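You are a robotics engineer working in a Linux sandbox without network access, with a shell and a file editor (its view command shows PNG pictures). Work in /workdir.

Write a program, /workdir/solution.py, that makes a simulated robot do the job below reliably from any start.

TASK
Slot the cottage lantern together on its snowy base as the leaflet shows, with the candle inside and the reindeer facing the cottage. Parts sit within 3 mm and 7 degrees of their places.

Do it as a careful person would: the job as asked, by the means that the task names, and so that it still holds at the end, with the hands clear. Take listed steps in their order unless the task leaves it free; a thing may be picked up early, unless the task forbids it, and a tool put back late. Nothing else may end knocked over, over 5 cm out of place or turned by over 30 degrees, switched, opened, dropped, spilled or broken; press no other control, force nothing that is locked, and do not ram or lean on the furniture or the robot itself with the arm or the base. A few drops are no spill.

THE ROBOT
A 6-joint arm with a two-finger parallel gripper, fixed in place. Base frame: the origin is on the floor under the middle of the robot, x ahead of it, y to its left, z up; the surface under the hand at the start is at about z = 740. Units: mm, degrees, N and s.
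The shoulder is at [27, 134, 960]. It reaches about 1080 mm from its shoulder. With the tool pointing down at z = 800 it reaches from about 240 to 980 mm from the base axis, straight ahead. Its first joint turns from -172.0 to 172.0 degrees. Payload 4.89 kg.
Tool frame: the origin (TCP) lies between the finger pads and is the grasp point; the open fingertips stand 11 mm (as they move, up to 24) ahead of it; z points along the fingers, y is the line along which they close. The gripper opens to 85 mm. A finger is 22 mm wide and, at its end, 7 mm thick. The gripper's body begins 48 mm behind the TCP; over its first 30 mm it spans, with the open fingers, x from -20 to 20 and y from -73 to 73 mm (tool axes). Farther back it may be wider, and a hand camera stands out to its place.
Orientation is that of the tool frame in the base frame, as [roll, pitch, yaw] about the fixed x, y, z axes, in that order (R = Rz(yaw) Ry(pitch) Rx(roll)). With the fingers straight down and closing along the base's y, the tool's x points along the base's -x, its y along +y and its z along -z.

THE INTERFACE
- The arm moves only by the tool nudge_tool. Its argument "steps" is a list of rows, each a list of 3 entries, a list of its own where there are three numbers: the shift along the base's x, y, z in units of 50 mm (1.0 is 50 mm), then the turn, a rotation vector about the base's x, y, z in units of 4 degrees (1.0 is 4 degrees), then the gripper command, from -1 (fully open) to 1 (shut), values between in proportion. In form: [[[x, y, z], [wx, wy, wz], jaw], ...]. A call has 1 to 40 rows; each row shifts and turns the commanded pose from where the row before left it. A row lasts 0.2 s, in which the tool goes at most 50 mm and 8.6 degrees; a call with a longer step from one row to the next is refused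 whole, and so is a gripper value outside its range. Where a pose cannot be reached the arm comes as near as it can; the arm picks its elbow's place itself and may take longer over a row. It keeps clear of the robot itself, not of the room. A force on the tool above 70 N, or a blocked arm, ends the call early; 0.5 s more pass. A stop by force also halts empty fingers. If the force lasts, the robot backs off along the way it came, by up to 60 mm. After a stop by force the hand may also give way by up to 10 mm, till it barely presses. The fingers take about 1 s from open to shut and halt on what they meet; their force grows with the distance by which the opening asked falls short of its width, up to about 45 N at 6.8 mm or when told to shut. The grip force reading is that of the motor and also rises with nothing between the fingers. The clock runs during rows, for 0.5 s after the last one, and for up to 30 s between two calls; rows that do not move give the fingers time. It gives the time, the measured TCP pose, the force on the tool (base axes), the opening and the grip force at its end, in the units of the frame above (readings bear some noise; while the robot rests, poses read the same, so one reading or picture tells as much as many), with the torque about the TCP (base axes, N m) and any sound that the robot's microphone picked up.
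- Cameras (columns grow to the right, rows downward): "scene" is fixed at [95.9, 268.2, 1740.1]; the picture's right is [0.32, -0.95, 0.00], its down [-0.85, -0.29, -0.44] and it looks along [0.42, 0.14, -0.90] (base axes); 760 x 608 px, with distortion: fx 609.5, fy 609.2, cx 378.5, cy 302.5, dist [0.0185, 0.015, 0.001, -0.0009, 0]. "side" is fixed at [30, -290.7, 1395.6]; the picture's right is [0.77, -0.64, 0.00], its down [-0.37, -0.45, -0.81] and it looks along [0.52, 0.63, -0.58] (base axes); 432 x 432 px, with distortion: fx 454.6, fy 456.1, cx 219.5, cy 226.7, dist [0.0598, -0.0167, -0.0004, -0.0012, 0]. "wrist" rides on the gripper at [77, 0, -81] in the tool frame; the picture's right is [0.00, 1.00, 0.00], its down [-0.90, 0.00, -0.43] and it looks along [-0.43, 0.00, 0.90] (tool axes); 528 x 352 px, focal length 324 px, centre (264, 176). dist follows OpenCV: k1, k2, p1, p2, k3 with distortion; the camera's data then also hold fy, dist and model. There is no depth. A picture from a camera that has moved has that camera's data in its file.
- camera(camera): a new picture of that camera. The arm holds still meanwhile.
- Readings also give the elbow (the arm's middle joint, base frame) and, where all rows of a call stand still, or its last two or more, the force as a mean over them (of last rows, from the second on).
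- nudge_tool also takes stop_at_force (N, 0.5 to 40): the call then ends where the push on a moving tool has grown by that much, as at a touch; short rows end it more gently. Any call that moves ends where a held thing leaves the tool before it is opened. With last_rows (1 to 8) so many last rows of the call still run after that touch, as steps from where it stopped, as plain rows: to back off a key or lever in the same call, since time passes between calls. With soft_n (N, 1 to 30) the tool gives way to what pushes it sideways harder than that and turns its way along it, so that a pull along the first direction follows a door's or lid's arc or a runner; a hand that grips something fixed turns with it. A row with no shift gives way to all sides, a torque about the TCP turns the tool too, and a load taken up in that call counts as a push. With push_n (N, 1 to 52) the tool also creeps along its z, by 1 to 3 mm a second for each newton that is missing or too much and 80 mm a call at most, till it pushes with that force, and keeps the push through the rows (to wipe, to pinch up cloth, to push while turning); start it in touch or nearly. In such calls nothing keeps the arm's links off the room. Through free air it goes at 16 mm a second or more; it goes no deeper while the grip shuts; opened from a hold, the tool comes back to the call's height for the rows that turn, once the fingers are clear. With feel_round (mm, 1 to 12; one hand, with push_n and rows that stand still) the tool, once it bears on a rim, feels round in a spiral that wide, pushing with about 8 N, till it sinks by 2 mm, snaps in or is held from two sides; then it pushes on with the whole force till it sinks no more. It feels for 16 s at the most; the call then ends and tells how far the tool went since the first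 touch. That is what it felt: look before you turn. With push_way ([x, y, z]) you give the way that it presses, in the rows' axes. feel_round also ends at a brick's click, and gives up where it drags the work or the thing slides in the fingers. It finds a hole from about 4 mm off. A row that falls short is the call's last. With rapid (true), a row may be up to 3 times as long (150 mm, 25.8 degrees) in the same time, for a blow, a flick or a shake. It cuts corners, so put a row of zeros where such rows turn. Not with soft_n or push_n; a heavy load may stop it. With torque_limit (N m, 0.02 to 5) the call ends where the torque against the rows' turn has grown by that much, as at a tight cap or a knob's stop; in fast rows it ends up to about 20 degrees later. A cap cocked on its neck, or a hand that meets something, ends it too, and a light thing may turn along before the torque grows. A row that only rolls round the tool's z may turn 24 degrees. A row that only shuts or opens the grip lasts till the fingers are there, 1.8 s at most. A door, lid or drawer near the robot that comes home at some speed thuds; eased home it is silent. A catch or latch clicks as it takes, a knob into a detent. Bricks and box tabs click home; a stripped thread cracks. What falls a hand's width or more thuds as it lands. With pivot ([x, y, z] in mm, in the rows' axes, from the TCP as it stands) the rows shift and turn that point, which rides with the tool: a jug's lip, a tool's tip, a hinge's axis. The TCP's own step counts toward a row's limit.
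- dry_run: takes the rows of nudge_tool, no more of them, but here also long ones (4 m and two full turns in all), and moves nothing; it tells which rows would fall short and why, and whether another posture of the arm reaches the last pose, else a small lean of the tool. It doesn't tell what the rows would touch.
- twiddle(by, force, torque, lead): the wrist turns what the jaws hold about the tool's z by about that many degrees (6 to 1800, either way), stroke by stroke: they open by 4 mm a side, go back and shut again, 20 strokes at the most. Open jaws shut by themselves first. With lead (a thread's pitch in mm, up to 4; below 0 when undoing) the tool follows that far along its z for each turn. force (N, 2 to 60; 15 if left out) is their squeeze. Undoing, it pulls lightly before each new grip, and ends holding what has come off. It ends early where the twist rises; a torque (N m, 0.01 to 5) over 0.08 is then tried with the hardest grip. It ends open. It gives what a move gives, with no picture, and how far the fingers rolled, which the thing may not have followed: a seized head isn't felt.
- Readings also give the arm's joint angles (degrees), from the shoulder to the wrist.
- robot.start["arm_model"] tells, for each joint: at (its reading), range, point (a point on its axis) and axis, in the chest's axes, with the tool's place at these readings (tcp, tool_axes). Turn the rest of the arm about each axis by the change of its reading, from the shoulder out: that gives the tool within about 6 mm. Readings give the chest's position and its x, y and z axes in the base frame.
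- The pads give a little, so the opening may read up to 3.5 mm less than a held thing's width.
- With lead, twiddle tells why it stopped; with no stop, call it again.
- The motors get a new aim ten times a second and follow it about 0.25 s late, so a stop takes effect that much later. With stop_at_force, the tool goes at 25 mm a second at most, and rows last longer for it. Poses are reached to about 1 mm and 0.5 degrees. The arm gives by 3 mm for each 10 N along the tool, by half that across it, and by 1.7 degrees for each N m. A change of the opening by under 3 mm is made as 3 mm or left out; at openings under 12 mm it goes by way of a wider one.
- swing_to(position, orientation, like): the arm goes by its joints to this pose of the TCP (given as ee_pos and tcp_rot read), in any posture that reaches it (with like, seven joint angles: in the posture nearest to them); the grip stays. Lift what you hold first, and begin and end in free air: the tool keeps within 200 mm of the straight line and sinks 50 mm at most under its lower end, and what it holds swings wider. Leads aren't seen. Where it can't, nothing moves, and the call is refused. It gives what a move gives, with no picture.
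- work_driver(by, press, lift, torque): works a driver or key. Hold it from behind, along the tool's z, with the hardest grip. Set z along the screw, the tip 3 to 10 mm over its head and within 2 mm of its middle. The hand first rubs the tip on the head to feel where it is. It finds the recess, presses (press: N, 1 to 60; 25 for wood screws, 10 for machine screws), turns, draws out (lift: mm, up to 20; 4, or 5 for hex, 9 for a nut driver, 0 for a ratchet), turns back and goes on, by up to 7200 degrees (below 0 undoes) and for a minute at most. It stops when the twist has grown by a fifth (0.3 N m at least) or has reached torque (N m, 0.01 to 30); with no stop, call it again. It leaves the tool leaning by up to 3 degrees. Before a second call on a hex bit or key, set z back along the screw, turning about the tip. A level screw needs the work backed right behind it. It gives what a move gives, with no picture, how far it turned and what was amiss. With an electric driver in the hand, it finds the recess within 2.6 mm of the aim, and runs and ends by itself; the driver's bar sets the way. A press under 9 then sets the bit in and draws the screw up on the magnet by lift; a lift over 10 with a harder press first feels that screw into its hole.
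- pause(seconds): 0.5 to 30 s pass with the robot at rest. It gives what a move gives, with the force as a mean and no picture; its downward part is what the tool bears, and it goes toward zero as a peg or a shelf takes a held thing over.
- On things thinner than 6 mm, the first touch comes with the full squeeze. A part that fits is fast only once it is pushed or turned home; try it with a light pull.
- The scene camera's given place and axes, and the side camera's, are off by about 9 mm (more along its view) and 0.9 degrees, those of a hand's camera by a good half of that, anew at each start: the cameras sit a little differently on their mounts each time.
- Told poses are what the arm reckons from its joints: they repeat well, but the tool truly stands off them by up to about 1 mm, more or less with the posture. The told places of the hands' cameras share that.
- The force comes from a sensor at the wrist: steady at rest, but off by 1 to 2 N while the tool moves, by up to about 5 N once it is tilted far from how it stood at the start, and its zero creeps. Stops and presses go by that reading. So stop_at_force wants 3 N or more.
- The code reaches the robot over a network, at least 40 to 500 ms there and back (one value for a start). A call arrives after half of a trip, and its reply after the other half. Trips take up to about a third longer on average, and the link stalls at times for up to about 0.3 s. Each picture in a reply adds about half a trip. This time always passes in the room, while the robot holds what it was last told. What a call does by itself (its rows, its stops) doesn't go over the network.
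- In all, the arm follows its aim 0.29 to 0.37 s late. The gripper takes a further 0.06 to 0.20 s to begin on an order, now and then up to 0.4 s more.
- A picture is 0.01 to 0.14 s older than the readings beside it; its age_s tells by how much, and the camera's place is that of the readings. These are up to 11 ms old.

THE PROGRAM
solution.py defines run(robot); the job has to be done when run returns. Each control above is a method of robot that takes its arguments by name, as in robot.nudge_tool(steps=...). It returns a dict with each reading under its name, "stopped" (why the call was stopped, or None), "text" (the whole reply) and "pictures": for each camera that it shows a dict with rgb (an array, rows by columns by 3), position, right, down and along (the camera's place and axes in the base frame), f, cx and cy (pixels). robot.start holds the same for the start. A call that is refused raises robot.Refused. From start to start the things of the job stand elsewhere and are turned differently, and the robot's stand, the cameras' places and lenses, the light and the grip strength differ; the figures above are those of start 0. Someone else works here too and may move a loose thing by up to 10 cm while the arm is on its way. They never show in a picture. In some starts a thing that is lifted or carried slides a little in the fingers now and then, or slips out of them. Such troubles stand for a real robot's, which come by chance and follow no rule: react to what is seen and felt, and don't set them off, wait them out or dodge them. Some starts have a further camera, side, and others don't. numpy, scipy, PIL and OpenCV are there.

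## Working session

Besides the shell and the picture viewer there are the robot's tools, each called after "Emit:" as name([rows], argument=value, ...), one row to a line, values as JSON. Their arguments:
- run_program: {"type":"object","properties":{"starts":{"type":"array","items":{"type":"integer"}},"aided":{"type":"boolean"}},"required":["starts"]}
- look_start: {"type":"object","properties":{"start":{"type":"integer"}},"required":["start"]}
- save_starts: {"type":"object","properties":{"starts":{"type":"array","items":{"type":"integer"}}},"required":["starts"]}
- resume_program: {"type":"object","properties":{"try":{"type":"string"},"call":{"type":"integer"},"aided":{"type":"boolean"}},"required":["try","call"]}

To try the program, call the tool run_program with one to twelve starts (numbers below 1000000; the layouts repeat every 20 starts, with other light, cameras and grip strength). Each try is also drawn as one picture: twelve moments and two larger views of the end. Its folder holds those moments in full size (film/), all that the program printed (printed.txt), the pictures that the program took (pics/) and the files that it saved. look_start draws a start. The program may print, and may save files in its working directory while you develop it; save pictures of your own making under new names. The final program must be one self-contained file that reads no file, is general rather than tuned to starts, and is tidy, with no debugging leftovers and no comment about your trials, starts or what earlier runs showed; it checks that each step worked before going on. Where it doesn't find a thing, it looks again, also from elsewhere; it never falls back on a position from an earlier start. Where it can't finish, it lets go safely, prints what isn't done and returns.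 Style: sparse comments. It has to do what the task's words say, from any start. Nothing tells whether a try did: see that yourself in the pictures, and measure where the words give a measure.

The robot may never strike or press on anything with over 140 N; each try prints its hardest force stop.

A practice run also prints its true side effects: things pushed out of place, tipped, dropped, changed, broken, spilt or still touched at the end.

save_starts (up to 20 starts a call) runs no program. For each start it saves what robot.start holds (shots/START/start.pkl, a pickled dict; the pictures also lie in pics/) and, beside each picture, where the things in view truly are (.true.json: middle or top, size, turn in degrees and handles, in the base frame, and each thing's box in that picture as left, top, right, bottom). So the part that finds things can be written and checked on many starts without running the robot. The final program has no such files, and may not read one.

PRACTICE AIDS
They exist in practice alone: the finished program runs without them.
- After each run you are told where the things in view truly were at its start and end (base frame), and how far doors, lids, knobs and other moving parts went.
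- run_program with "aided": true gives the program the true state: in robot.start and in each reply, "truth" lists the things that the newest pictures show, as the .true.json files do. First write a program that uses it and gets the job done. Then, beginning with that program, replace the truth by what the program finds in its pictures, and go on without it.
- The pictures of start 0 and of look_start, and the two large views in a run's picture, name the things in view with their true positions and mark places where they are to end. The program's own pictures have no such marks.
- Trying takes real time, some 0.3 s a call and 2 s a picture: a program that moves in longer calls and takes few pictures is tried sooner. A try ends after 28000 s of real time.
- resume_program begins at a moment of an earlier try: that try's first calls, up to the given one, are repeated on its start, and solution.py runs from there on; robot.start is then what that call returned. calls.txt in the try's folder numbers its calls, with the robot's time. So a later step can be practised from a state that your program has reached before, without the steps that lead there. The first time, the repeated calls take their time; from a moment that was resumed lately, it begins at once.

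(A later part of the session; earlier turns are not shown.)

Emit:
run_program(starts=[84,85,86,87,88,89,90,91,92,93], aided=false)

```text
start 84: the program ran to its end; ended at 900 s after 417 calls; force stops 0; side effects: none; picture: runs/029_start84/film.png
truly, at the start (base frame, mm): snowy base middle [434.0, 373.0, 748.0], turned -30.0 degrees; battery candle middle [363.0, 55.0, 766.0], turned 172.0 degrees; door gable middle [574.0, 642.0, 796.0], turned -82.0 degrees; window gable middle [555.0, 770.0, 796.0], turned -82.0 degrees; side wall middle [504.0, 763.0, 772.0], turned -82.0 degrees; side wall middle [522.0, 634.0, 772.0], turned -82.0 degrees; dormer roof middle [396.0, 731.0, 766.0], turned -91.0 degrees; chimney roof middle [394.0, 591.0, 772.0], turned -150.0 degrees; tabbed fir half middle [595.0, 181.0, 787.0], turned -91.0 degrees; pointed fir half middle [594.0, 93.0, 789.0], turned -91.0 degrees; reindeer middle [592.0, 8.0, 783.0], turned -91.0 degrees; picket fence middle [525.0, 145.0, 764.0], turned -91.0 degrees; picket fence middle [523.0, 45.0, 764.0], turned -91.0 degrees; garden board middle [524.0, 95.0, 747.0], turned -91.0 degrees; cottage lantern leaflet middle [765.0, 341.0, 873.0], turned -91.0 degrees
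truly, at the end (base frame, mm): snowy base middle [435.0, 373.0, 748.0], turned -30.0 degrees; battery candle middle [415.0, 405.0, 770.0], turned 103.0 degrees; door gable middle [400.0, 377.0, 797.0], turned -30.0 degrees; window gable middle [432.0, 433.0, 797.0], turned -30.0 degrees; side wall middle [449.0, 386.0, 785.0], turned 60.0 degrees; side wall middle [383.0, 424.0, 786.0], turned 60.0 degrees; dormer roof middle [382.0, 424.0, 832.0], turned -30.0 degrees; chimney roof middle [453.0, 384.0, 837.0], turned -30.0 degrees; tabbed fir half middle [507.0, 364.0, 788.0], turned -30.0 degrees; pointed fir half middle [506.0, 364.0, 802.0], turned 60.0 degrees; reindeer middle [467.0, 311.0, 784.0], turned -30.0 degrees; picket fence middle [346.0, 360.0, 765.0], turned 150.0 degrees; picket fence middle [410.0, 323.0, 765.0], turned -30.0 degrees; garden board middle [523.0, 95.0, 747.0], turned -91.0 degrees; cottage lantern leaflet middle [765.0, 341.0, 873.0], turned -91.0 degrees; wall board middle [483.0, 695.0, 747.0], turned -82.0 degrees
candle: it isn't where it was
placed 12 clock 897

start 85: the program ran to its end; ended at 871 s after 404 calls; force stops 0; side effects: none; picture: runs/029_start85/film.png
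truly, at the start (base frame, mm): snowy base middle [569.0, 296.0, 748.0], turned 12.0 degrees; battery candle middle [559.0, -89.0, 781.0], turned -153.0 degrees; door gable middle [613.0, 552.0, 796.0], turned -88.0 degrees; window gable middle [609.0, 682.0, 796.0], turned -88.0 degrees; side wall middle [557.0, 680.0, 772.0], turned -88.0 degrees; side wall middle [561.0, 550.0, 772.0], turned -88.0 degrees; dormer roof middle [451.0, 665.0, 766.0], turned -7.0 degrees; chimney roof middle [490.0, 538.0, 772.0], turned -2.0 degrees; tabbed fir half middle [620.0, 118.0, 787.0], turned -90.0 degrees; pointed fir half middle [620.0, 30.0, 789.0], turned -90.0 degrees; reindeer middle [620.0, -55.0, 783.0], turned -90.0 degrees; picket fence middle [550.0, 80.0, 764.0], turned -90.0 degrees; picket fence middle [550.0, -20.0, 764.0], turned -90.0 degrees; garden board middle [550.0, 30.0, 747.0], turned -90.0 degrees
truly, at the end (base frame, mm): snowy base middle [570.0, 297.0, 748.0], turned 12.0 degrees; battery candle middle [535.0, 307.0, 770.0], turned 176.0 degrees; door gable middle [541.0, 277.0, 797.0], turned 11.0 degrees; window gable middle [528.0, 339.0, 797.0], turned 11.0 degrees; side wall middle [572.0, 315.0, 785.0], turned 102.0 degrees; side wall middle [497.0, 300.0, 786.0], turned 102.0 degrees; dormer roof middle [497.0, 300.0, 832.0], turned 12.0 degrees; chimney roof middle [576.0, 316.0, 837.0], turned 12.0 degrees; tabbed fir half middle [630.0, 337.0, 788.0], turned 12.0 degrees; pointed fir half middle [630.0, 337.0, 802.0], turned 101.0 degrees; reindeer middle [635.0, 271.0, 784.0], turned 12.0 degrees; picket fence middle [513.0, 228.0, 765.0], turned -168.0 degrees; picket fence middle [585.0, 242.0, 765.0], turned -168.0 degrees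; garden board middle [550.0, 30.0, 747.0], turned -90.0 degrees; cottage lantern leaflet middle [859.0, 368.0, 873.0], turned -101.0 degrees; wall board middle [530.0, 614.0, 747.0], turned -88.0 degrees
placed 12 clock 868

start 86: the program ran to its end; ended at 847 s after 432 calls; force stops 0; side effects: none; picture: runs/029_start86/film.png
truly, at the start (base frame, mm): snowy base middle [629.0, 247.0, 748.0], turned 179.0 degrees; battery candle middle [549.0, -99.0, 781.0], turned -178.0 degrees; door gable middle [728.0, 539.0, 796.0], turned -86.0 degrees; window gable middle [720.0, 668.0, 796.0], turned -86.0 degrees; side wall middle [668.0, 665.0, 772.0], turned -86.0 degrees; side wall middle [676.0, 535.0, 772.0], turned -86.0 degrees; dormer roof middle [546.0, 694.0, 766.0], turned -69.0 degrees; chimney roof middle [551.0, 512.0, 772.0], turned 112.0 degrees; tabbed fir half middle [709.0, 92.0, 787.0], turned -84.0 degrees; pointed fir half middle [717.0, 5.0, 789.0], turned -84.0 degrees; reindeer middle [726.0, -80.0, 783.0], turned -84.0 degrees; picket fence middle [643.0, 47.0, 764.0], turned -84.0 degrees; picket fence middle [653.0, -52.0, 764.0], turned -84.0 degrees; garden board middle [648.0, -2.0, 747.0], turned -84.0 degrees
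truly, at the end (base frame, mm): snowy base middle [630.0, 248.0, 748.0], turned 180.0 degrees; battery candle middle [661.0, 231.0, 770.0], turned -33.0 degrees; door gable middle [662.0, 262.0, 797.0], turned 0.0 degrees; window gable middle [662.0, 198.0, 797.0], turned 0.0 degrees; side wall middle [624.0, 230.0, 786.0], turned -90.0 degrees; side wall middle [700.0, 230.0, 785.0], turned -90.0 degrees; dormer roof middle [701.0, 230.0, 832.0], turned 180.0 degrees; chimney roof middle [619.0, 230.0, 837.0], turned 180.0 degrees; tabbed fir half middle [563.0, 220.0, 788.0], turned 0.0 degrees; pointed fir half middle [563.0, 220.0, 802.0], turned -90.0 degrees; reindeer middle [571.0, 287.0, 784.0], turned 180.0 degrees; picket fence middle [700.0, 304.0, 765.0], turned 0.0 degrees; picket fence middle [626.0, 304.0, 765.0], turned 180.0 degrees; garden board middle [648.0, -2.0, 747.0], turned -84.0 degrees; cottage lantern leaflet middle [965.0, 338.0, 873.0], turned -88.0 degrees
chimney roof: it isn't where it was
placed 12 clock 844

start 87: the program ran to its end; ended at 1020 s after 473 calls; force stops 0; side effects: none; picture: runs/029_start87/film.png
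truly, at the start (base frame, mm): snowy base middle [625.0, 181.0, 748.0], turned 156.0 degrees; battery candle middle [860.0, -172.0, 758.0], turned 92.0 degrees; door gable middle [782.0, 491.0, 796.0], turned -82.0 degrees; window gable middle [764.0, 620.0, 796.0], turned -82.0 degrees; side wall middle [713.0, 613.0, 772.0], turned -82.0 degrees; side wall middle [730.0, 484.0, 772.0], turned -82.0 degrees; dormer roof middle [603.0, 582.0, 766.0], turned -126.0 degrees; chimney roof middle [649.0, 472.0, 772.0], turned -82.0 degrees; tabbed fir half middle [760.0, -4.0, 787.0], turned -88.0 degrees; pointed fir half middle [762.0, -92.0, 789.0], turned -88.0 degrees; reindeer middle [764.0, -177.0, 783.0], turned -88.0 degrees; picket fence middle [691.0, -44.0, 764.0], turned -88.0 degrees; picket fence middle [693.0, -144.0, 764.0], turned -88.0 degrees
truly, at the end (base frame, mm): snowy base middle [625.0, 182.0, 748.0], turned 156.0 degrees; battery candle middle [647.0, 153.0, 770.0], turned 111.0 degrees; door gable middle [660.0, 181.0, 797.0], turned 156.0 degrees; window gable middle [634.0, 123.0, 797.0], turned 156.0 degrees; side wall middle [612.0, 168.0, 785.0], turned -114.0 degrees; side wall middle [682.0, 137.0, 785.0], turned -114.0 degrees; dormer roof middle [683.0, 137.0, 832.0], turned 156.0 degrees; chimney roof middle [608.0, 169.0, 837.0], turned 156.0 degrees; tabbed fir half middle [553.0, 183.0, 788.0], turned -24.0 degrees; pointed fir half middle [553.0, 183.0, 802.0], turned -114.0 degrees; reindeer middle [586.0, 240.0, 784.0], turned 156.0 degrees; picket fence middle [712.0, 204.0, 765.0], turned -24.0 degrees; picket fence middle [645.0, 234.0, 765.0], turned 156.0 degrees; garden board middle [693.0, -94.0, 747.0], turned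 -88.0 degrees; cottage lantern leaflet middle [1006.0, 246.0, 873.0], turned -90.0 degrees
tabbed fir half: it slipped out of the fingers
placed 12 clock 1017

start 88: the program ran to its end; ended at 958 s after 432 calls; force stops 0; side effects: none; picture: runs/029_start88/film.png
truly, at the start (base frame, mm): snowy base middle [698.0, 165.0, 748.0], turned 107.0 degrees; battery candle middle [735.0, -166.0, 781.0], turned -9.0 degrees; door gable middle [764.0, 388.0, 796.0], turned -92.0 degrees; window gable middle [768.0, 517.0, 796.0], turned -92.0 degrees; side wall middle [716.0, 519.0, 772.0], turned -92.0 degrees; side wall middle [712.0, 389.0, 772.0], turned -92.0 degrees; dormer roof middle [612.0, 530.0, 766.0], turned -103.0 degrees; chimney roof middle [630.0, 391.0, 772.0], turned -92.0 degrees; tabbed fir half middle [788.0, -46.0, 787.0], turned -100.0 degrees; pointed fir half middle [773.0, -133.0, 789.0], turned -100.0 degrees; reindeer middle [759.0, -217.0, 783.0], turned -100.0 degrees; picket fence middle [713.0, -72.0, 764.0], turned -100.0 degrees; picket fence middle [696.0, -171.0, 764.0], turned -100.0 degrees
truly, at the end (base frame, mm): snowy base middle [698.0, 165.0, 748.0], turned 106.0 degrees; battery candle middle [691.0, 128.0, 770.0], turned 115.0 degrees; door gable middle [721.0, 138.0, 797.0], turned 106.0 degrees; window gable middle [659.0, 120.0, 797.0], turned 106.0 degrees; side wall middle [680.0, 165.0, 785.0], turned 16.0 degrees; side wall middle [701.0, 92.0, 786.0], turned 16.0 degrees; dormer roof middle [701.0, 92.0, 832.0], turned 106.0 degrees; chimney roof middle [678.0, 169.0, 837.0], turned 106.0 degrees; tabbed fir half middle [653.0, 221.0, 788.0], turned 106.0 degrees; pointed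 fir half middle [653.0, 221.0, 802.0], turned 16.0 degrees; reindeer middle [718.0, 232.0, 784.0], turned 106.0 degrees; picket fence middle [772.0, 114.0, 765.0], turned -73.0 degrees; picket fence middle [751.0, 185.0, 765.0], turned -74.0 degrees; garden board middle [704.0, -121.0, 747.0], turned -100.0 degrees; cottage lantern leaflet middle [1018.0, 244.0, 873.0], turned -73.0 degrees; wall board middle [684.0, 455.0, 747.0], turned -92.0 degrees
left wall: it slipped out of the fingers
placed 12 clock 955

start 89: the program ran to its end; ended at 968 s after 441 calls; force stops 0; side effects: none; picture: runs/029_start89/film.png
truly, at the start (base frame, mm): snowy base middle [463.0, 347.0, 748.0], turned -81.0 degrees; battery candle middle [507.0, 19.0, 781.0], turned -85.0 degrees; door gable middle [636.0, 594.0, 796.0], turned -88.0 degrees; window gable middle [633.0, 724.0, 796.0], turned -88.0 degrees; side wall middle [581.0, 723.0, 772.0], turned -88.0 degrees; side wall middle [584.0, 593.0, 772.0], turned -88.0 degrees; dormer roof middle [462.0, 752.0, 766.0], turned -139.0 degrees; chimney roof middle [400.0, 585.0, 765.0], turned -5.0 degrees; tabbed fir half middle [648.0, 140.0, 787.0], turned -95.0 degrees; pointed fir half middle [641.0, 52.0, 789.0], turned -95.0 degrees; reindeer middle [635.0, -33.0, 783.0], turned -95.0 degrees; picket fence middle [576.0, 107.0, 764.0], turned -95.0 degrees; picket fence middle [568.0, 8.0, 764.0], turned -95.0 degrees
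truly, at the end (base frame, mm): snowy base middle [464.0, 347.0, 748.0], turned -81.0 degrees; battery candle middle [477.0, 382.0, 770.0], turned -25.0 degrees; door gable middle [445.0, 376.0, 797.0], turned -80.0 degrees; window gable middle [508.0, 386.0, 797.0], turned -81.0 degrees; side wall middle [483.0, 344.0, 786.0], turned 9.0 degrees; side wall middle [471.0, 419.0, 785.0], turned 9.0 degrees; dormer roof middle [471.0, 419.0, 832.0], turned -81.0 degrees; chimney roof middle [484.0, 339.0, 837.0], turned -81.0 degrees; tabbed fir half middle [502.0, 285.0, 788.0], turned -81.0 degrees; pointed fir half middle [502.0, 285.0, 802.0], turned 9.0 degrees; reindeer middle [436.0, 282.0, 784.0], turned -81.0 degrees; picket fence middle [397.0, 407.0, 765.0], turned 100.0 degrees; picket fence middle [409.0, 334.0, 765.0], turned -81.0 degrees; garden board middle [571.0, 58.0, 747.0], turned -94.0 degrees; cottage lantern leaflet middle [876.0, 398.0, 873.0], turned -108.0 degrees; wall board middle [552.0, 657.0, 747.0], turned -89.0 degrees
placed 12 clock 965

start 90: the program ran to its end; ended at 881 s after 388 calls; force stops 0; side effects: none; picture: runs/029_start90/film.png
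truly, at the start (base frame, mm): snowy base middle [539.0, 265.0, 748.0], turned 45.0 degrees; battery candle middle [647.0, -126.0, 781.0], turned 154.0 degrees; door gable middle [632.0, 485.0, 796.0], turned -90.0 degrees; window gable middle [632.0, 615.0, 796.0], turned -90.0 degrees; side wall middle [580.0, 615.0, 772.0], turned -90.0 degrees; side wall middle [580.0, 485.0, 772.0], turned -90.0 degrees; dormer roof middle [486.0, 650.0, 766.0], turned 18.0 degrees; chimney roof middle [395.0, 470.0, 757.0], turned -177.0 degrees; tabbed fir half middle [608.0, 63.0, 787.0], turned -90.0 degrees; pointed fir half middle [608.0, -25.0, 789.0], turned -90.0 degrees; reindeer middle [608.0, -110.0, 783.0], turned -90.0 degrees; picket fence middle [538.0, 25.0, 764.0], turned -90.0 degrees; picket fence middle [538.0, -75.0, 764.0], turned -90.0 degrees
truly, at the end (base frame, mm): snowy base middle [539.0, 265.0, 748.0], turned 45.0 degrees; battery candle middle [504.0, 256.0, 770.0], turned -130.0 degrees; door gable middle [526.0, 233.0, 797.0], turned 45.0 degrees; window gable middle [481.0, 278.0, 797.0], turned 45.0 degrees; side wall middle [530.0, 283.0, 785.0], turned 135.0 degrees; side wall middle [477.0, 229.0, 786.0], turned 135.0 degrees; dormer roof middle [476.0, 229.0, 832.0], turned 45.0 degrees; chimney roof middle [534.0, 286.0, 837.0], turned 45.0 degrees; tabbed fir half middle [567.0, 333.0, 788.0], turned 45.0 degrees; pointed fir half middle [567.0, 333.0, 802.0], turned 135.0 degrees; reindeer middle [608.0, 280.0, 784.0], turned 45.0 degrees; picket fence middle [530.0, 176.0, 765.0], turned -135.0 degrees; picket fence middle [582.0, 229.0, 765.0], turned 45.0 degrees; garden board middle [538.0, -25.0, 747.0], turned -90.0 degrees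; cottage lantern leaflet middle [859.0, 267.0, 873.0], turned -106.0 degrees; wall board middle [550.0, 550.0, 747.0], turned -90.0 degrees
placed 12 clock 878

start 91: the program ran to its end; ended at 950 s after 411 calls; force stops 0; side effects: none; picture: runs/029_start91/film.png
truly, at the start (base frame, mm): snowy base middle [517.0, 319.0, 748.0], turned -22.0 degrees; battery candle middle [343.0, 16.0, 766.0], turned 3.0 degrees; door gable middle [585.0, 575.0, 796.0], turned -80.0 degrees; window gable middle [562.0, 703.0, 796.0], turned -80.0 degrees; side wall middle [511.0, 694.0, 772.0], turned -80.0 degrees; side wall middle [534.0, 566.0, 772.0], turned -80.0 degrees; dormer roof middle [390.0, 652.0, 766.0], turned -77.0 degrees; chimney roof middle [454.0, 550.0, 772.0], turned -80.0 degrees; tabbed fir half middle [589.0, 102.0, 787.0], turned -88.0 degrees; pointed fir half middle [592.0, 14.0, 789.0], turned -88.0 degrees; reindeer middle [595.0, -71.0, 783.0], turned -88.0 degrees; picket fence middle [520.0, 61.0, 764.0], turned -88.0 degrees; picket fence middle [524.0, -39.0, 764.0], turned -88.0 degrees; garden board middle [522.0, 11.0, 747.0], turned -88.0 degrees; cottage lantern leaflet middle [765.0, 359.0, 873.0], turned -91.0 degrees
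truly, at the end (base frame, mm): snowy base middle [518.0, 319.0, 748.0], turned -22.0 degrees; battery candle middle [495.0, 349.0, 770.0], turned -12.0 degrees; door gable middle [483.0, 319.0, 797.0], turned -22.0 degrees; window gable middle [507.0, 378.0, 797.0], turned -21.0 degrees; side wall middle [530.0, 334.0, 786.0], turned 68.0 degrees; side wall middle [460.0, 362.0, 786.0], turned 68.0 degrees; dormer roof middle [459.0, 362.0, 832.0], turned -22.0 degrees; chimney roof middle [534.0, 332.0, 837.0], turned -22.0 degrees; tabbed fir half middle [590.0, 320.0, 788.0], turned -22.0 degrees; pointed fir half middle [590.0, 321.0, 802.0], turned 68.0 degrees; reindeer middle [559.0, 262.0, 784.0], turned -22.0 degrees; picket fence middle [432.0, 294.0, 765.0], turned 158.0 degrees; picket fence middle [501.0, 266.0, 765.0], turned -22.0 degrees; cottage lantern leaflet middle [765.0, 359.0, 873.0], turned -91.0 degrees; garden board middle [522.0, 11.0, 747.0], turned -88.0 degrees; wall board middle [494.0, 625.0, 747.0], turned -80.0 degrees
placed 12 clock 946

start 92: the program ran to its end; ended at 762 s after 402 calls; force stops 0; side effects: none; picture: runs/029_start92/film.png
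truly, at the start (base frame, mm): snowy base middle [497.0, 295.0, 748.0], turned 25.0 degrees; battery candle middle [441.0, -52.0, 781.0], turned -167.0 degrees; door gable middle [582.0, 535.0, 796.0], turned -90.0 degrees; window gable middle [582.0, 665.0, 796.0], turned -90.0 degrees; side wall middle [530.0, 665.0, 772.0], turned -90.0 degrees; side wall middle [530.0, 535.0, 772.0], turned -90.0 degrees; dormer roof middle [356.0, 672.0, 761.0], turned 51.0 degrees; chimney roof middle [405.0, 513.0, 772.0], turned -165.0 degrees; tabbed fir half middle [610.0, 89.0, 787.0], turned -102.0 degrees; pointed fir half middle [592.0, 3.0, 789.0], turned -102.0 degrees; reindeer middle [575.0, -80.0, 783.0], turned -102.0 degrees; picket fence middle [534.0, 66.0, 764.0], turned -102.0 degrees; picket fence middle [514.0, -32.0, 764.0], turned -102.0 degrees; wall board middle [500.0, 600.0, 747.0], turned -90.0 degrees
truly, at the end (base frame, mm): snowy base middle [498.0, 295.0, 748.0], turned 25.0 degrees; battery candle middle [461.0, 298.0, 770.0], turned 140.0 degrees; door gable middle [474.0, 269.0, 797.0], turned 25.0 degrees; window gable middle [447.0, 327.0, 797.0], turned 25.0 degrees; side wall middle [495.0, 314.0, 786.0], turned 115.0 degrees; side wall middle [427.0, 282.0, 786.0], turned 115.0 degrees; dormer roof middle [425.0, 282.0, 832.0], turned 25.0 degrees; chimney roof middle [499.0, 315.0, 837.0], turned 25.0 degrees; tabbed fir half middle [546.0, 349.0, 788.0], turned 25.0 degrees; pointed fir half middle [547.0, 349.0, 802.0], turned 115.0 degrees; reindeer middle [567.0, 286.0, 784.0], turned 25.0 degrees; picket fence middle [458.0, 215.0, 765.0], turned -155.0 degrees; picket fence middle [525.0, 246.0, 765.0], turned -155.0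 degrees; garden board middle [524.0, 17.0, 747.0], turned -102.0 degrees; cottage lantern leaflet middle [804.0, 247.0, 873.0], turned -96.0 degrees; wall board middle [500.0, 600.0, 747.0], turned -90.0 degrees
placed 12 clock 759

start 93: the program ran to its end; ended at 890 s after 399 calls; force stops 0; side effects: none; picture: runs/029_start93/film.png
truly, at the start (base frame, mm): snowy base middle [576.0, 131.0, 748.0], turned -171.0 degrees; battery candle middle [743.0, -212.0, 766.0], turned -116.0 degrees; door gable middle [682.0, 385.0, 796.0], turned -90.0 degrees; window gable middle [682.0, 515.0, 796.0], turned -90.0 degrees; side wall middle [630.0, 515.0, 772.0], turned -90.0 degrees; side wall middle [630.0, 385.0, 772.0], turned -90.0 degrees; dormer roof middle [515.0, 548.0, 766.0], turned 154.0 degrees; chimney roof middle [537.0, 410.0, 772.0], turned 119.0 degrees; tabbed fir half middle [666.0, -24.0, 787.0], turned -91.0 degrees; pointed fir half middle [664.0, -112.0, 789.0], turned -91.0 degrees; reindeer middle [662.0, -197.0, 783.0], turned -91.0 degrees; picket fence middle [595.0, -61.0, 764.0], turned -91.0 degrees; picket fence middle [593.0, -161.0, 764.0], turned -91.0 degrees; wall board middle [600.0, 450.0, 747.0], turned -90.0 degrees
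truly, at the end (base frame, mm): snowy base middle [576.0, 131.0, 748.0], turned -171.0 degrees; battery candle middle [611.0, 119.0, 770.0], turned -10.0 degrees; door gable middle [606.0, 150.0, 797.0], turned 8.0 degrees; window gable middle [615.0, 87.0, 797.0], turned 9.0 degrees; side wall middle [573.0, 113.0, 785.0], turned -81.0 degrees; side wall middle [648.0, 124.0, 785.0], turned -81.0 degrees; dormer roof middle [649.0, 125.0, 832.0], turned -171.0 degrees; chimney roof middle [569.0, 112.0, 837.0], turned -171.0 degrees; tabbed fir half middle [514.0, 94.0, 788.0], turned 9.0 degrees; pointed fir half middle [514.0, 94.0, 802.0], turned -82.0 degrees; reindeer middle [512.0, 160.0, 784.0], turned -171.0 degrees; picket fence middle [637.0, 198.0, 765.0], turned 9.0 degrees; picket fence middle [563.0, 186.0, 765.0], turned -172.0 degrees; garden board middle [594.0, -111.0, 747.0], turned -91.0 degrees; cottage lantern leaflet middle [879.0, 208.0, 873.0], turned -74.0 degrees; wall board middle [600.0, 450.0, 747.0], turned -90.0 degrees
placed 12 clock 887
```

Emit:
run_program(starts=[94,95,96,97,98,99,100,101,102,103], aided=false)

```text
start 94: the program ran to its end; ended at 860 s after 425 calls; force stops 0; side effects: none; picture: runs/030_start94/film.png
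truly, at the start (base frame, mm): snowy base middle [599.0, 219.0, 748.0], turned 3.0 degrees; battery candle middle [593.0, -86.0, 781.0], turned 40.0 degrees; door gable middle [720.0, 532.0, 796.0], turned -93.0 degrees; window gable middle [727.0, 662.0, 796.0], turned -93.0 degrees; side wall middle [675.0, 665.0, 772.0], turned -93.0 degrees; side wall middle [668.0, 535.0, 772.0], turned -93.0 degrees; dormer roof middle [597.0, 654.0, 766.0], turned -29.0 degrees; chimney roof middle [586.0, 538.0, 772.0], turned -93.0 degrees; tabbed fir half middle [737.0, 37.0, 787.0], turned -96.0 degrees; pointed fir half middle [727.0, -50.0, 789.0], turned -96.0 degrees; reindeer middle [718.0, -135.0, 783.0], turned -96.0 degrees; picket fence middle [663.0, 7.0, 764.0], turned -96.0 degrees; picket fence middle [652.0, -92.0, 764.0], turned -96.0 degrees
truly, at the end (base frame, mm): snowy base middle [599.0, 219.0, 748.0], turned 3.0 degrees; battery candle middle [566.0, 236.0, 770.0], turned 28.0 degrees; door gable middle [567.0, 204.0, 797.0], turned 3.0 degrees; window gable middle [564.0, 268.0, 797.0], turned 3.0 degrees; side wall middle [604.0, 238.0, 785.0], turned 93.0 degrees; side wall middle [528.0, 234.0, 786.0], turned 93.0 degrees; dormer roof middle [527.0, 234.0, 832.0], turned 3.0 degrees; chimney roof middle [608.0, 238.0, 837.0], turned 3.0 degrees; tabbed fir half middle [665.0, 250.0, 788.0], turned 3.0 degrees; pointed fir half middle [665.0, 251.0, 802.0], turned 93.0 degrees; reindeer middle [660.0, 184.0, 784.0], turned 3.0 degrees; picket fence middle [532.0, 160.0, 765.0], turned -177.0 degrees; picket fence middle [605.0, 164.0, 765.0], turned -177.0 degrees; garden board middle [659.0, -43.0, 747.0], turned -96.0 degrees; cottage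 lantern leaflet middle [972.0, 225.0, 873.0], turned -96.0 degrees
placed 12 clock 857

start 95: the program ran to its end; ended at 784 s after 424 calls; force stops 0; side effects: none; picture: runs/030_start95/film.png
truly, at the start (base frame, mm): snowy base middle [519.0, 257.0, 748.0], turned -18.0 degrees; battery candle middle [683.0, -123.0, 766.0], turned 51.0 degrees; door gable middle [616.0, 451.0, 796.0], turned -88.0 degrees; window gable middle [610.0, 581.0, 796.0], turned -88.0 degrees; side wall middle [558.0, 578.0, 772.0], turned -88.0 degrees; side wall middle [564.0, 449.0, 772.0], turned -88.0 degrees; dormer roof middle [476.0, 576.0, 766.0], turned -88.0 degrees; chimney roof middle [496.0, 475.0, 772.0], turned -81.0 degrees; tabbed fir half middle [619.0, -10.0, 787.0], turned -92.0 degrees; pointed fir half middle [616.0, -98.0, 789.0], turned -92.0 degrees; reindeer middle [613.0, -183.0, 783.0], turned -92.0 degrees; picket fence middle [548.0, -45.0, 764.0], turned -92.0 degrees; picket fence middle [545.0, -145.0, 764.0], turned -92.0 degrees; wall board middle [531.0, 512.0, 747.0], turned -88.0 degrees
truly, at the end (base frame, mm): snowy base middle [520.0, 257.0, 748.0], turned -17.0 degrees; battery candle middle [494.0, 284.0, 770.0], turned -157.0 degrees; door gable middle [485.0, 253.0, 797.0], turned -17.0 degrees; window gable middle [504.0, 314.0, 797.0], turned -17.0 degrees; side wall middle [531.0, 272.0, 785.0], turned 72.0 degrees; side wall middle [458.0, 295.0, 786.0], turned 73.0 degrees; dormer roof middle [457.0, 295.0, 832.0], turned -17.0 degrees; chimney roof middle [535.0, 271.0, 837.0], turned -17.0 degrees; tabbed fir half middle [592.0, 264.0, 788.0], turned -17.0 degrees; pointed fir half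 middle [592.0, 264.0, 802.0], turned 73.0 degrees; reindeer middle [565.0, 202.0, 784.0], turned -18.0 degrees; picket fence middle [436.0, 224.0, 765.0], turned 163.0 degrees; picket fence middle [507.0, 202.0, 765.0], turned -17.0 degrees; cottage lantern leaflet middle [875.0, 190.0, 873.0], turned -100.0 degrees; garden board middle [546.0, -95.0, 747.0], turned -92.0 degrees; wall board middle [531.0, 512.0, 747.0], turned -87.0 degrees
placed 12 clock 781

start 96: the program ran to its end; ended at 818 s after 414 calls; force stops 0; side effects: none; picture: runs/030_start96/film.png
truly, at the start (base frame, mm): snowy base middle [565.0, 216.0, 748.0], turned 67.0 degrees; battery candle middle [515.0, -179.0, 781.0], turned -67.0 degrees; door gable middle [677.0, 439.0, 796.0], turned -89.0 degrees; window gable middle [674.0, 569.0, 796.0], turned -89.0 degrees; side wall middle [622.0, 568.0, 772.0], turned -89.0 degrees; side wall middle [625.0, 438.0, 772.0], turned -89.0 degrees; dormer roof middle [491.0, 561.0, 766.0], turned -176.0 degrees; chimney roof middle [488.0, 446.0, 772.0], turned -5.0 degrees; tabbed fir half middle [671.0, 15.0, 787.0], turned -91.0 degrees; pointed fir half middle [670.0, -73.0, 789.0], turned -91.0 degrees; reindeer middle [668.0, -158.0, 783.0], turned -91.0 degrees; picket fence middle [600.0, -22.0, 764.0], turned -91.0 degrees; picket fence middle [599.0, -122.0, 764.0], turned -91.0 degrees; wall board middle [594.0, 502.0, 747.0], turned -89.0 degrees
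truly, at the end (base frame, mm): snowy base middle [565.0, 216.0, 748.0], turned 67.0 degrees; battery candle middle [537.0, 194.0, 770.0], turned 153.0 degrees; door gable middle [566.0, 182.0, 797.0], turned 68.0 degrees; window gable middle [507.0, 206.0, 797.0], turned 68.0 degrees; side wall middle [551.0, 229.0, 785.0], turned 158.0 degrees; side wall middle [522.0, 159.0, 785.0], turned 158.0 degrees; dormer roof middle [521.0, 158.0, 832.0], turned 68.0 degrees; chimney roof middle [552.0, 233.0, 837.0], turned 68.0 degrees; tabbed fir half middle [565.0, 289.0, 788.0], turned 67.0 degrees; pointed fir half middle [565.0, 290.0, 802.0], turned 157.0 degrees; reindeer middle [623.0, 257.0, 784.0], turned 68.0 degrees; picket fence middle [590.0, 130.0, 765.0], turned -113.0 degrees; picket fence middle [619.0, 198.0, 765.0], turned 68.0 degrees; garden board middle [600.0, -72.0, 747.0], turned -91.0 degrees; cottage lantern leaflet middle [899.0, 177.0, 873.0], turned -82.0 degrees; wall board middle [594.0, 502.0, 747.0], turned -89.0 degrees
placed 12 clock 815

start 97: the program ran to its end; ended at 866 s after 401 calls; force stops 0; side effects: none; picture: runs/030_start97/film.png
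truly, at the start (base frame, mm): snowy base middle [566.0, 342.0, 748.0], turned 178.0 degrees; battery candle middle [532.0, -70.0, 781.0], turned -120.0 degrees; door gable middle [671.0, 562.0, 796.0], turned -94.0 degrees; window gable middle [681.0, 691.0, 796.0], turned -94.0 degrees; side wall middle [629.0, 695.0, 772.0], turned -94.0 degrees; side wall middle [619.0, 566.0, 772.0], turned -94.0 degrees; dormer roof middle [473.0, 701.0, 762.0], turned 180.0 degrees; chimney roof middle [518.0, 564.0, 772.0], turned -144.0 degrees; tabbed fir half middle [674.0, 132.0, 787.0], turned -89.0 degrees; pointed fir half middle [675.0, 44.0, 789.0], turned -89.0 degrees; reindeer middle [677.0, -41.0, 783.0], turned -89.0 degrees; picket fence middle [604.0, 93.0, 764.0], turned -89.0 degrees; picket fence middle [606.0, -7.0, 764.0], turned -89.0 degrees; garden board middle [605.0, 43.0, 747.0], turned -89.0 degrees; cottage lantern leaflet middle [923.0, 390.0, 873.0], turned -103.0 degrees
truly, at the end (base frame, mm): snowy base middle [567.0, 342.0, 748.0], turned 177.0 degrees; battery candle middle [599.0, 323.0, 770.0], turned -138.0 degrees; door gable middle [600.0, 355.0, 797.0], turned 177.0 degrees; window gable middle [597.0, 291.0, 797.0], turned -3.0 degrees; side wall middle [561.0, 324.0, 785.0], turned -93.0 degrees; side wall middle [636.0, 321.0, 785.0], turned -93.0 degrees; dormer roof middle [637.0, 320.0, 832.0], turned 177.0 degrees; chimney roof middle [556.0, 325.0, 837.0], turned 177.0 degrees; tabbed fir half middle [499.0, 317.0, 788.0], turned 177.0 degrees; pointed fir half middle [499.0, 317.0, 802.0], turned -93.0 degrees; reindeer middle [510.0, 383.0, 784.0], turned 177.0 degrees; picket fence middle [639.0, 395.0, 765.0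], turned -3.0 degrees; picket fence middle [566.0, 398.0, 765.0], turned 177.0 degrees; garden board middle [604.0, 43.0, 747.0], turned -89.0 degrees; cottage lantern leaflet middle [923.0, 390.0, 873.0], turned -103.0 degrees; wall board middle [595.0, 633.0, 747.0], turned -94.0 degrees
placed 12 clock 863

start 98: the program ran to its end; ended at 771 s after 402 calls; force stops 0; side effects: none; picture: runs/030_start98/film.png
truly, at the start (base frame, mm): snowy base middle [549.0, 261.0, 748.0], turned -152.0 degrees; battery candle middle [705.0, -114.0, 758.0], turned -89.0 degrees; door gable middle [624.0, 508.0, 796.0], turned -93.0 degrees; window gable middle [631.0, 638.0, 796.0], turned -93.0 degrees; side wall middle [579.0, 641.0, 772.0], turned -93.0 degrees; side wall middle [572.0, 511.0, 772.0], turned -93.0 degrees; dormer roof middle [490.0, 659.0, 766.0], turned -112.0 degrees; chimney roof middle [447.0, 517.0, 772.0], turned -34.0 degrees; tabbed fir half middle [622.0, 74.0, 787.0], turned -93.0 degrees; pointed fir half middle [618.0, -14.0, 789.0], turned -93.0 degrees; reindeer middle [614.0, -99.0, 783.0], turned -93.0 degrees; picket fence middle [550.0, 39.0, 764.0], turned -93.0 degrees; picket fence middle [546.0, -61.0, 764.0], turned -93.0 degrees; wall board middle [546.0, 577.0, 747.0], turned -93.0 degrees
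truly, at the end (base frame, mm): snowy base middle [550.0, 261.0, 748.0], turned -152.0 degrees; battery candle middle [586.0, 259.0, 770.0], turned -54.0 degrees; door gable middle [572.0, 288.0, 797.0], turned 28.0 degrees; window gable middle [601.0, 231.0, 797.0], turned 28.0 degrees; side wall middle [553.0, 242.0, 785.0], turned -62.0 degrees; side wall middle [620.0, 277.0, 786.0], turned -62.0 degrees; dormer roof middle [621.0, 278.0, 832.0], turned -152.0 degrees; chimney roof middle [549.0, 240.0, 837.0], turned -152.0 degrees; tabbed fir half middle [503.0, 205.0, 788.0], turned 27.0 degrees; pointed fir half middle [503.0, 205.0, 802.0], turned -62.0 degrees; reindeer middle [480.0, 267.0, 784.0], turned -152.0 degrees; picket fence middle [586.0, 343.0, 765.0], turned 27.0 degrees; picket fence middle [520.0, 309.0, 765.0], turned -152.0 degrees; garden board middle [545.0, -11.0, 747.0], turned -93.0 degrees; cottage lantern leaflet middle [868.0, 260.0, 873.0], turned -71.0 degrees; wall board middle [545.0, 577.0, 747.0], turned -93.0 degrees
placed 12 clock 768

start 99: the program ran to its end; ended at 958 s after 435 calls; force stops 0; side effects: none; picture: runs/030_start99/film.png
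truly, at the start (base frame, mm): snowy base middle [567.0, 298.0, 748.0], turned -2.0 degrees; battery candle middle [407.0, -39.0, 766.0], turned -146.0 degrees; door gable middle [626.0, 506.0, 796.0], turned -87.0 degrees; window gable middle [620.0, 635.0, 796.0], turned -87.0 degrees; side wall middle [568.0, 633.0, 772.0], turned -87.0 degrees; side wall middle [575.0, 503.0, 772.0], turned -87.0 degrees; dormer roof middle [498.0, 622.0, 766.0], turned 170.0 degrees; chimney roof middle [395.0, 494.0, 766.0], turned 93.0 degrees; tabbed fir half middle [651.0, 72.0, 787.0], turned -95.0 degrees; pointed fir half middle [643.0, -15.0, 789.0], turned -95.0 degrees; reindeer middle [635.0, -100.0, 783.0], turned -95.0 degrees; picket fence middle [577.0, 41.0, 764.0], turned -95.0 degrees; picket fence middle [569.0, -59.0, 764.0], turned -95.0 degrees; garden board middle [573.0, -9.0, 747.0], turned -95.0 degrees
truly, at the end (base frame, mm): snowy base middle [567.0, 299.0, 748.0], turned -2.0 degrees; battery candle middle [536.0, 318.0, 770.0], turned -76.0 degrees; door gable middle [535.0, 286.0, 797.0], turned -2.0 degrees; window gable middle [537.0, 350.0, 797.0], turned -2.0 degrees; side wall middle [574.0, 316.0, 786.0], turned 88.0 degrees; side wall middle [498.0, 320.0, 786.0], turned 88.0 degrees; dormer roof middle [497.0, 320.0, 832.0], turned -2.0 degrees; chimney roof middle [578.0, 316.0, 837.0], turned -2.0 degrees; tabbed fir half middle [636.0, 324.0, 788.0], turned -2.0 degrees; pointed fir half middle [636.0, 324.0, 802.0], turned 88.0 degrees; reindeer middle [625.0, 258.0, 784.0], turned -2.0 degrees; picket fence middle [495.0, 245.0, 765.0], turned 178.0 degrees; picket fence middle [569.0, 243.0, 765.0], turned 178.0 degrees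; cottage lantern leaflet middle [877.0, 221.0, 873.0], turned -87.0 degrees; garden board middle [571.0, -9.0, 747.0], turned -96.0 degrees; wall board middle [542.0, 566.0, 747.0], turned -87.0 degrees
pointed fir half: it slipped out of the fingers
placed 12 clock 954

start 100: the program ran to its end; ended at 846 s after 417 calls; force stops 0; side effects: none; picture: runs/030_start100/film.png
truly, at the start (base frame, mm): snowy base middle [521.0, 375.0, 748.0], turned -8.0 degrees; battery candle middle [424.0, -18.0, 781.0], turned -146.0 degrees; door gable middle [565.0, 549.0, 796.0], turned -97.0 degrees; window gable middle [580.0, 678.0, 796.0], turned -97.0 degrees; side wall middle [529.0, 684.0, 772.0], turned -97.0 degrees; side wall middle [513.0, 555.0, 772.0], turned -97.0 degrees; dormer roof middle [424.0, 715.0, 766.0], turned -86.0 degrees; chimney roof middle [400.0, 578.0, 772.0], turned 158.0 degrees; tabbed fir half middle [594.0, 120.0, 787.0], turned -96.0 degrees; pointed fir half middle [585.0, 33.0, 789.0], turned -96.0 degrees; reindeer middle [576.0, -52.0, 783.0], turned -96.0 degrees; picket fence middle [520.0, 90.0, 764.0], turned -96.0 degrees; picket fence middle [510.0, -10.0, 764.0], turned -96.0 degrees
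truly, at the end (base frame, mm): snowy base middle [522.0, 375.0, 748.0], turned -8.0 degrees; battery candle middle [493.0, 397.0, 770.0], turned -119.0 degrees; door gable middle [489.0, 365.0, 797.0], turned -8.0 degrees; window gable middle [497.0, 429.0, 797.0], turned -8.0 degrees; side wall middle [530.0, 392.0, 785.0], turned 82.0 degrees; side wall middle [456.0, 402.0, 786.0], turned 82.0 degrees; dormer roof middle [455.0, 402.0, 832.0], turned -8.0 degrees; chimney roof middle [535.0, 391.0, 837.0], turned -8.0 degrees; tabbed fir half middle [593.0, 394.0, 788.0], turned -8.0 degrees; pointed fir half middle [593.0, 394.0, 802.0], turned 82.0 degrees; reindeer middle [576.0, 330.0, 784.0], turned -8.0 degrees; picket fence middle [445.0, 329.0, 765.0], turned 172.0 degrees; picket fence middle [519.0, 319.0, 765.0], turned 172.0 degrees; cottage lantern leaflet middle [791.0, 323.0, 873.0], turned -85.0 degrees; garden board middle [514.0, 40.0, 747.0], turned -97.0 degrees; wall board middle [492.0, 623.0, 747.0], turned -97.0 degrees
placed 12 clock 843

start 101: the program ran to its end; ended at 1080 s after 471 calls; force stops 0; side effects: none; picture: runs/030_start101/film.png
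truly, at the start (base frame, mm): snowy base middle [539.0, 193.0, 748.0], turned -152.0 degrees; battery candle middle [764.0, -146.0, 758.0], turned -89.0 degrees; door gable middle [682.0, 435.0, 796.0], turned -90.0 degrees; window gable middle [682.0, 565.0, 796.0], turned -90.0 degrees; side wall middle [630.0, 565.0, 772.0], turned -90.0 degrees; side wall middle [630.0, 435.0, 772.0], turned -90.0 degrees; dormer roof middle [548.0, 567.0, 766.0], turned -90.0 degrees; chimney roof middle [445.0, 425.0, 766.0], turned 118.0 degrees; tabbed fir half middle [670.0, 18.0, 787.0], turned -90.0 degrees; pointed fir half middle [670.0, -70.0, 789.0], turned -90.0 degrees; reindeer middle [670.0, -155.0, 783.0], turned -90.0 degrees; picket fence middle [600.0, -20.0, 764.0], turned -90.0 degrees; picket fence middle [600.0, -120.0, 764.0], turned -90.0 degrees; garden board middle [600.0, -70.0, 747.0], turned -90.0 degrees; cottage lantern leaflet middle [884.0, 233.0, 873.0], turned -99.0 degrees
truly, at the end (base frame, mm): snowy base middle [540.0, 193.0, 748.0], turned -152.0 degrees; battery candle middle [577.0, 191.0, 770.0], turned 50.0 degrees; door gable middle [562.0, 220.0, 797.0], turned 28.0 degrees; window gable middle [592.0, 163.0, 797.0], turned -152.0 degrees; side wall middle [543.0, 174.0, 786.0], turned -62.0 degrees; side wall middle [610.0, 210.0, 785.0], turned -62.0 degrees; dormer roof middle [611.0, 210.0, 832.0], turned -152.0 degrees; chimney roof middle [539.0, 172.0, 837.0], turned -152.0 degrees; tabbed fir half middle [494.0, 137.0, 788.0], turned -152.0 degrees; pointed fir half middle [494.0, 137.0, 802.0], turned -62.0 degrees; reindeer middle [470.0, 199.0, 784.0], turned -152.0 degrees; picket fence middle [575.0, 275.0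, 765.0], turned 28.0 degrees; picket fence middle [511.0, 240.0, 765.0], turned -152.0 degrees; garden board middle [600.0, -70.0, 747.0], turned -90.0 degrees; cottage lantern leaflet middle [884.0, 233.0, 873.0], turned -99.0 degrees; wall board middle [600.0, 500.0, 747.0], turned -90.0 degrees
placed 12 clock 1077

start 102: the program ran to its end; ended at 942 s after 464 calls; force stops 0; side effects: none; picture: runs/030_start102/film.png
truly, at the start (base frame, mm): snowy base middle [570.0, 295.0, 748.0], turned -9.0 degrees; battery candle middle [711.0, -37.0, 758.0], turned -100.0 degrees; door gable middle [634.0, 585.0, 796.0], turned -79.0 degrees; window gable middle [610.0, 713.0, 796.0], turned -79.0 degrees; side wall middle [559.0, 703.0, 772.0], turned -79.0 degrees; side wall middle [582.0, 576.0, 772.0], turned -79.0 degrees; dormer roof middle [442.0, 703.0, 766.0], turned 83.0 degrees; chimney roof middle [413.0, 547.0, 766.0], turned -4.0 degrees; tabbed fir half middle [630.0, 96.0, 787.0], turned -94.0 degrees; pointed fir half middle [624.0, 8.0, 789.0], turned -94.0 degrees; reindeer middle [618.0, -77.0, 783.0], turned -94.0 degrees; picket fence middle [558.0, 63.0, 764.0], turned -94.0 degrees; picket fence middle [551.0, -37.0, 764.0], turned -94.0 degrees; garden board middle [554.0, 13.0, 747.0], turned -94.0 degrees; cottage lantern leaflet middle [864.0, 320.0, 873.0], turned -83.0 degrees
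truly, at the end (base frame, mm): snowy base middle [570.0, 295.0, 748.0], turned -9.0 degrees; battery candle middle [542.0, 318.0, 770.0], turned 162.0 degrees; door gable middle [536.0, 286.0, 797.0], turned -9.0 degrees; window gable middle [547.0, 350.0, 797.0], turned -9.0 degrees; side wall middle [579.0, 312.0, 785.0], turned 81.0 degrees; side wall middle [504.0, 324.0, 785.0], turned 81.0 degrees; dormer roof middle [503.0, 324.0, 832.0], turned -9.0 degrees; chimney roof middle [583.0, 311.0, 837.0], turned -9.0 degrees; tabbed fir half middle [641.0, 312.0, 788.0], turned -9.0 degrees; pointed fir half middle [641.0, 311.0, 802.0], turned 81.0 degrees; reindeer middle [622.0, 248.0, 784.0], turned -9.0 degrees; picket fence middle [492.0, 251.0, 765.0], turned 171.0 degrees; picket fence middle [565.0, 239.0, 765.0], turned 171.0 degrees; garden board middle [554.0, 13.0, 747.0], turned -94.0 degrees; cottage lantern leaflet middle [864.0, 320.0, 873.0], turned -83.0 degrees
left wall: it slipped out of the fingers
placed 12 clock 939

start 103: the program ran to its end; ended at 848 s after 428 calls; force stops 0; side effects: none; picture: runs/030_start103/film.png
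truly, at the start (base frame, mm): snowy base middle [661.0, 195.0, 748.0], turned -60.0 degrees; battery candle middle [511.0, -101.0, 766.0], turned 15.0 degrees; door gable middle [732.0, 435.0, 796.0], turned -90.0 degrees; window gable middle [732.0, 565.0, 796.0], turned -90.0 degrees; side wall middle [680.0, 565.0, 772.0], turned -90.0 degrees; side wall middle [680.0, 435.0, 772.0], turned -90.0 degrees; dormer roof middle [603.0, 600.0, 766.0], turned -145.0 degrees; chimney roof middle [501.0, 431.0, 766.0], turned 31.0 degrees; tabbed fir half middle [755.0, 2.0, 787.0], turned -89.0 degrees; pointed fir half middle [756.0, -86.0, 789.0], turned -89.0 degrees; reindeer middle [758.0, -171.0, 783.0], turned -89.0 degrees; picket fence middle [686.0, -37.0, 764.0], turned -89.0 degrees; picket fence middle [687.0, -137.0, 764.0], turned -89.0 degrees; garden board middle [686.0, -87.0, 747.0], turned -89.0 degrees
truly, at the end (base frame, mm): snowy base middle [663.0, 195.0, 748.0], turned -60.0 degrees; battery candle middle [663.0, 232.0, 770.0], turned -78.0 degrees; door gable middle [635.0, 216.0, 797.0], turned -60.0 degrees; window gable middle [690.0, 248.0, 797.0], turned -60.0 degrees; side wall middle [681.0, 199.0, 785.0], turned 30.0 degrees; side wall middle [643.0, 264.0, 785.0], turned 30.0 degrees; dormer roof middle [642.0, 265.0, 832.0], turned -60.0 degrees; chimney roof middle [684.0, 195.0, 837.0], turned -60.0 degrees; tabbed fir half middle [721.0, 151.0, 788.0], turned -60.0 degrees; pointed fir half middle [721.0, 151.0, 802.0], turned 30.0 degrees; reindeer middle [660.0, 125.0, 784.0], turned -60.0 degrees; picket fence middle [579.0, 227.0, 765.0], turned 120.0 degrees; picket fence middle [617.0, 163.0, 765.0], turned -60.0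 degrees; garden board middle [688.0, -87.0, 747.0], turned -89.0 degrees; cottage lantern leaflet middle [964.0, 195.0, 873.0], turned -86.0 degrees; wall board middle [651.0, 500.0, 747.0], turned -90.0 degrees
placed 12 clock 845
```

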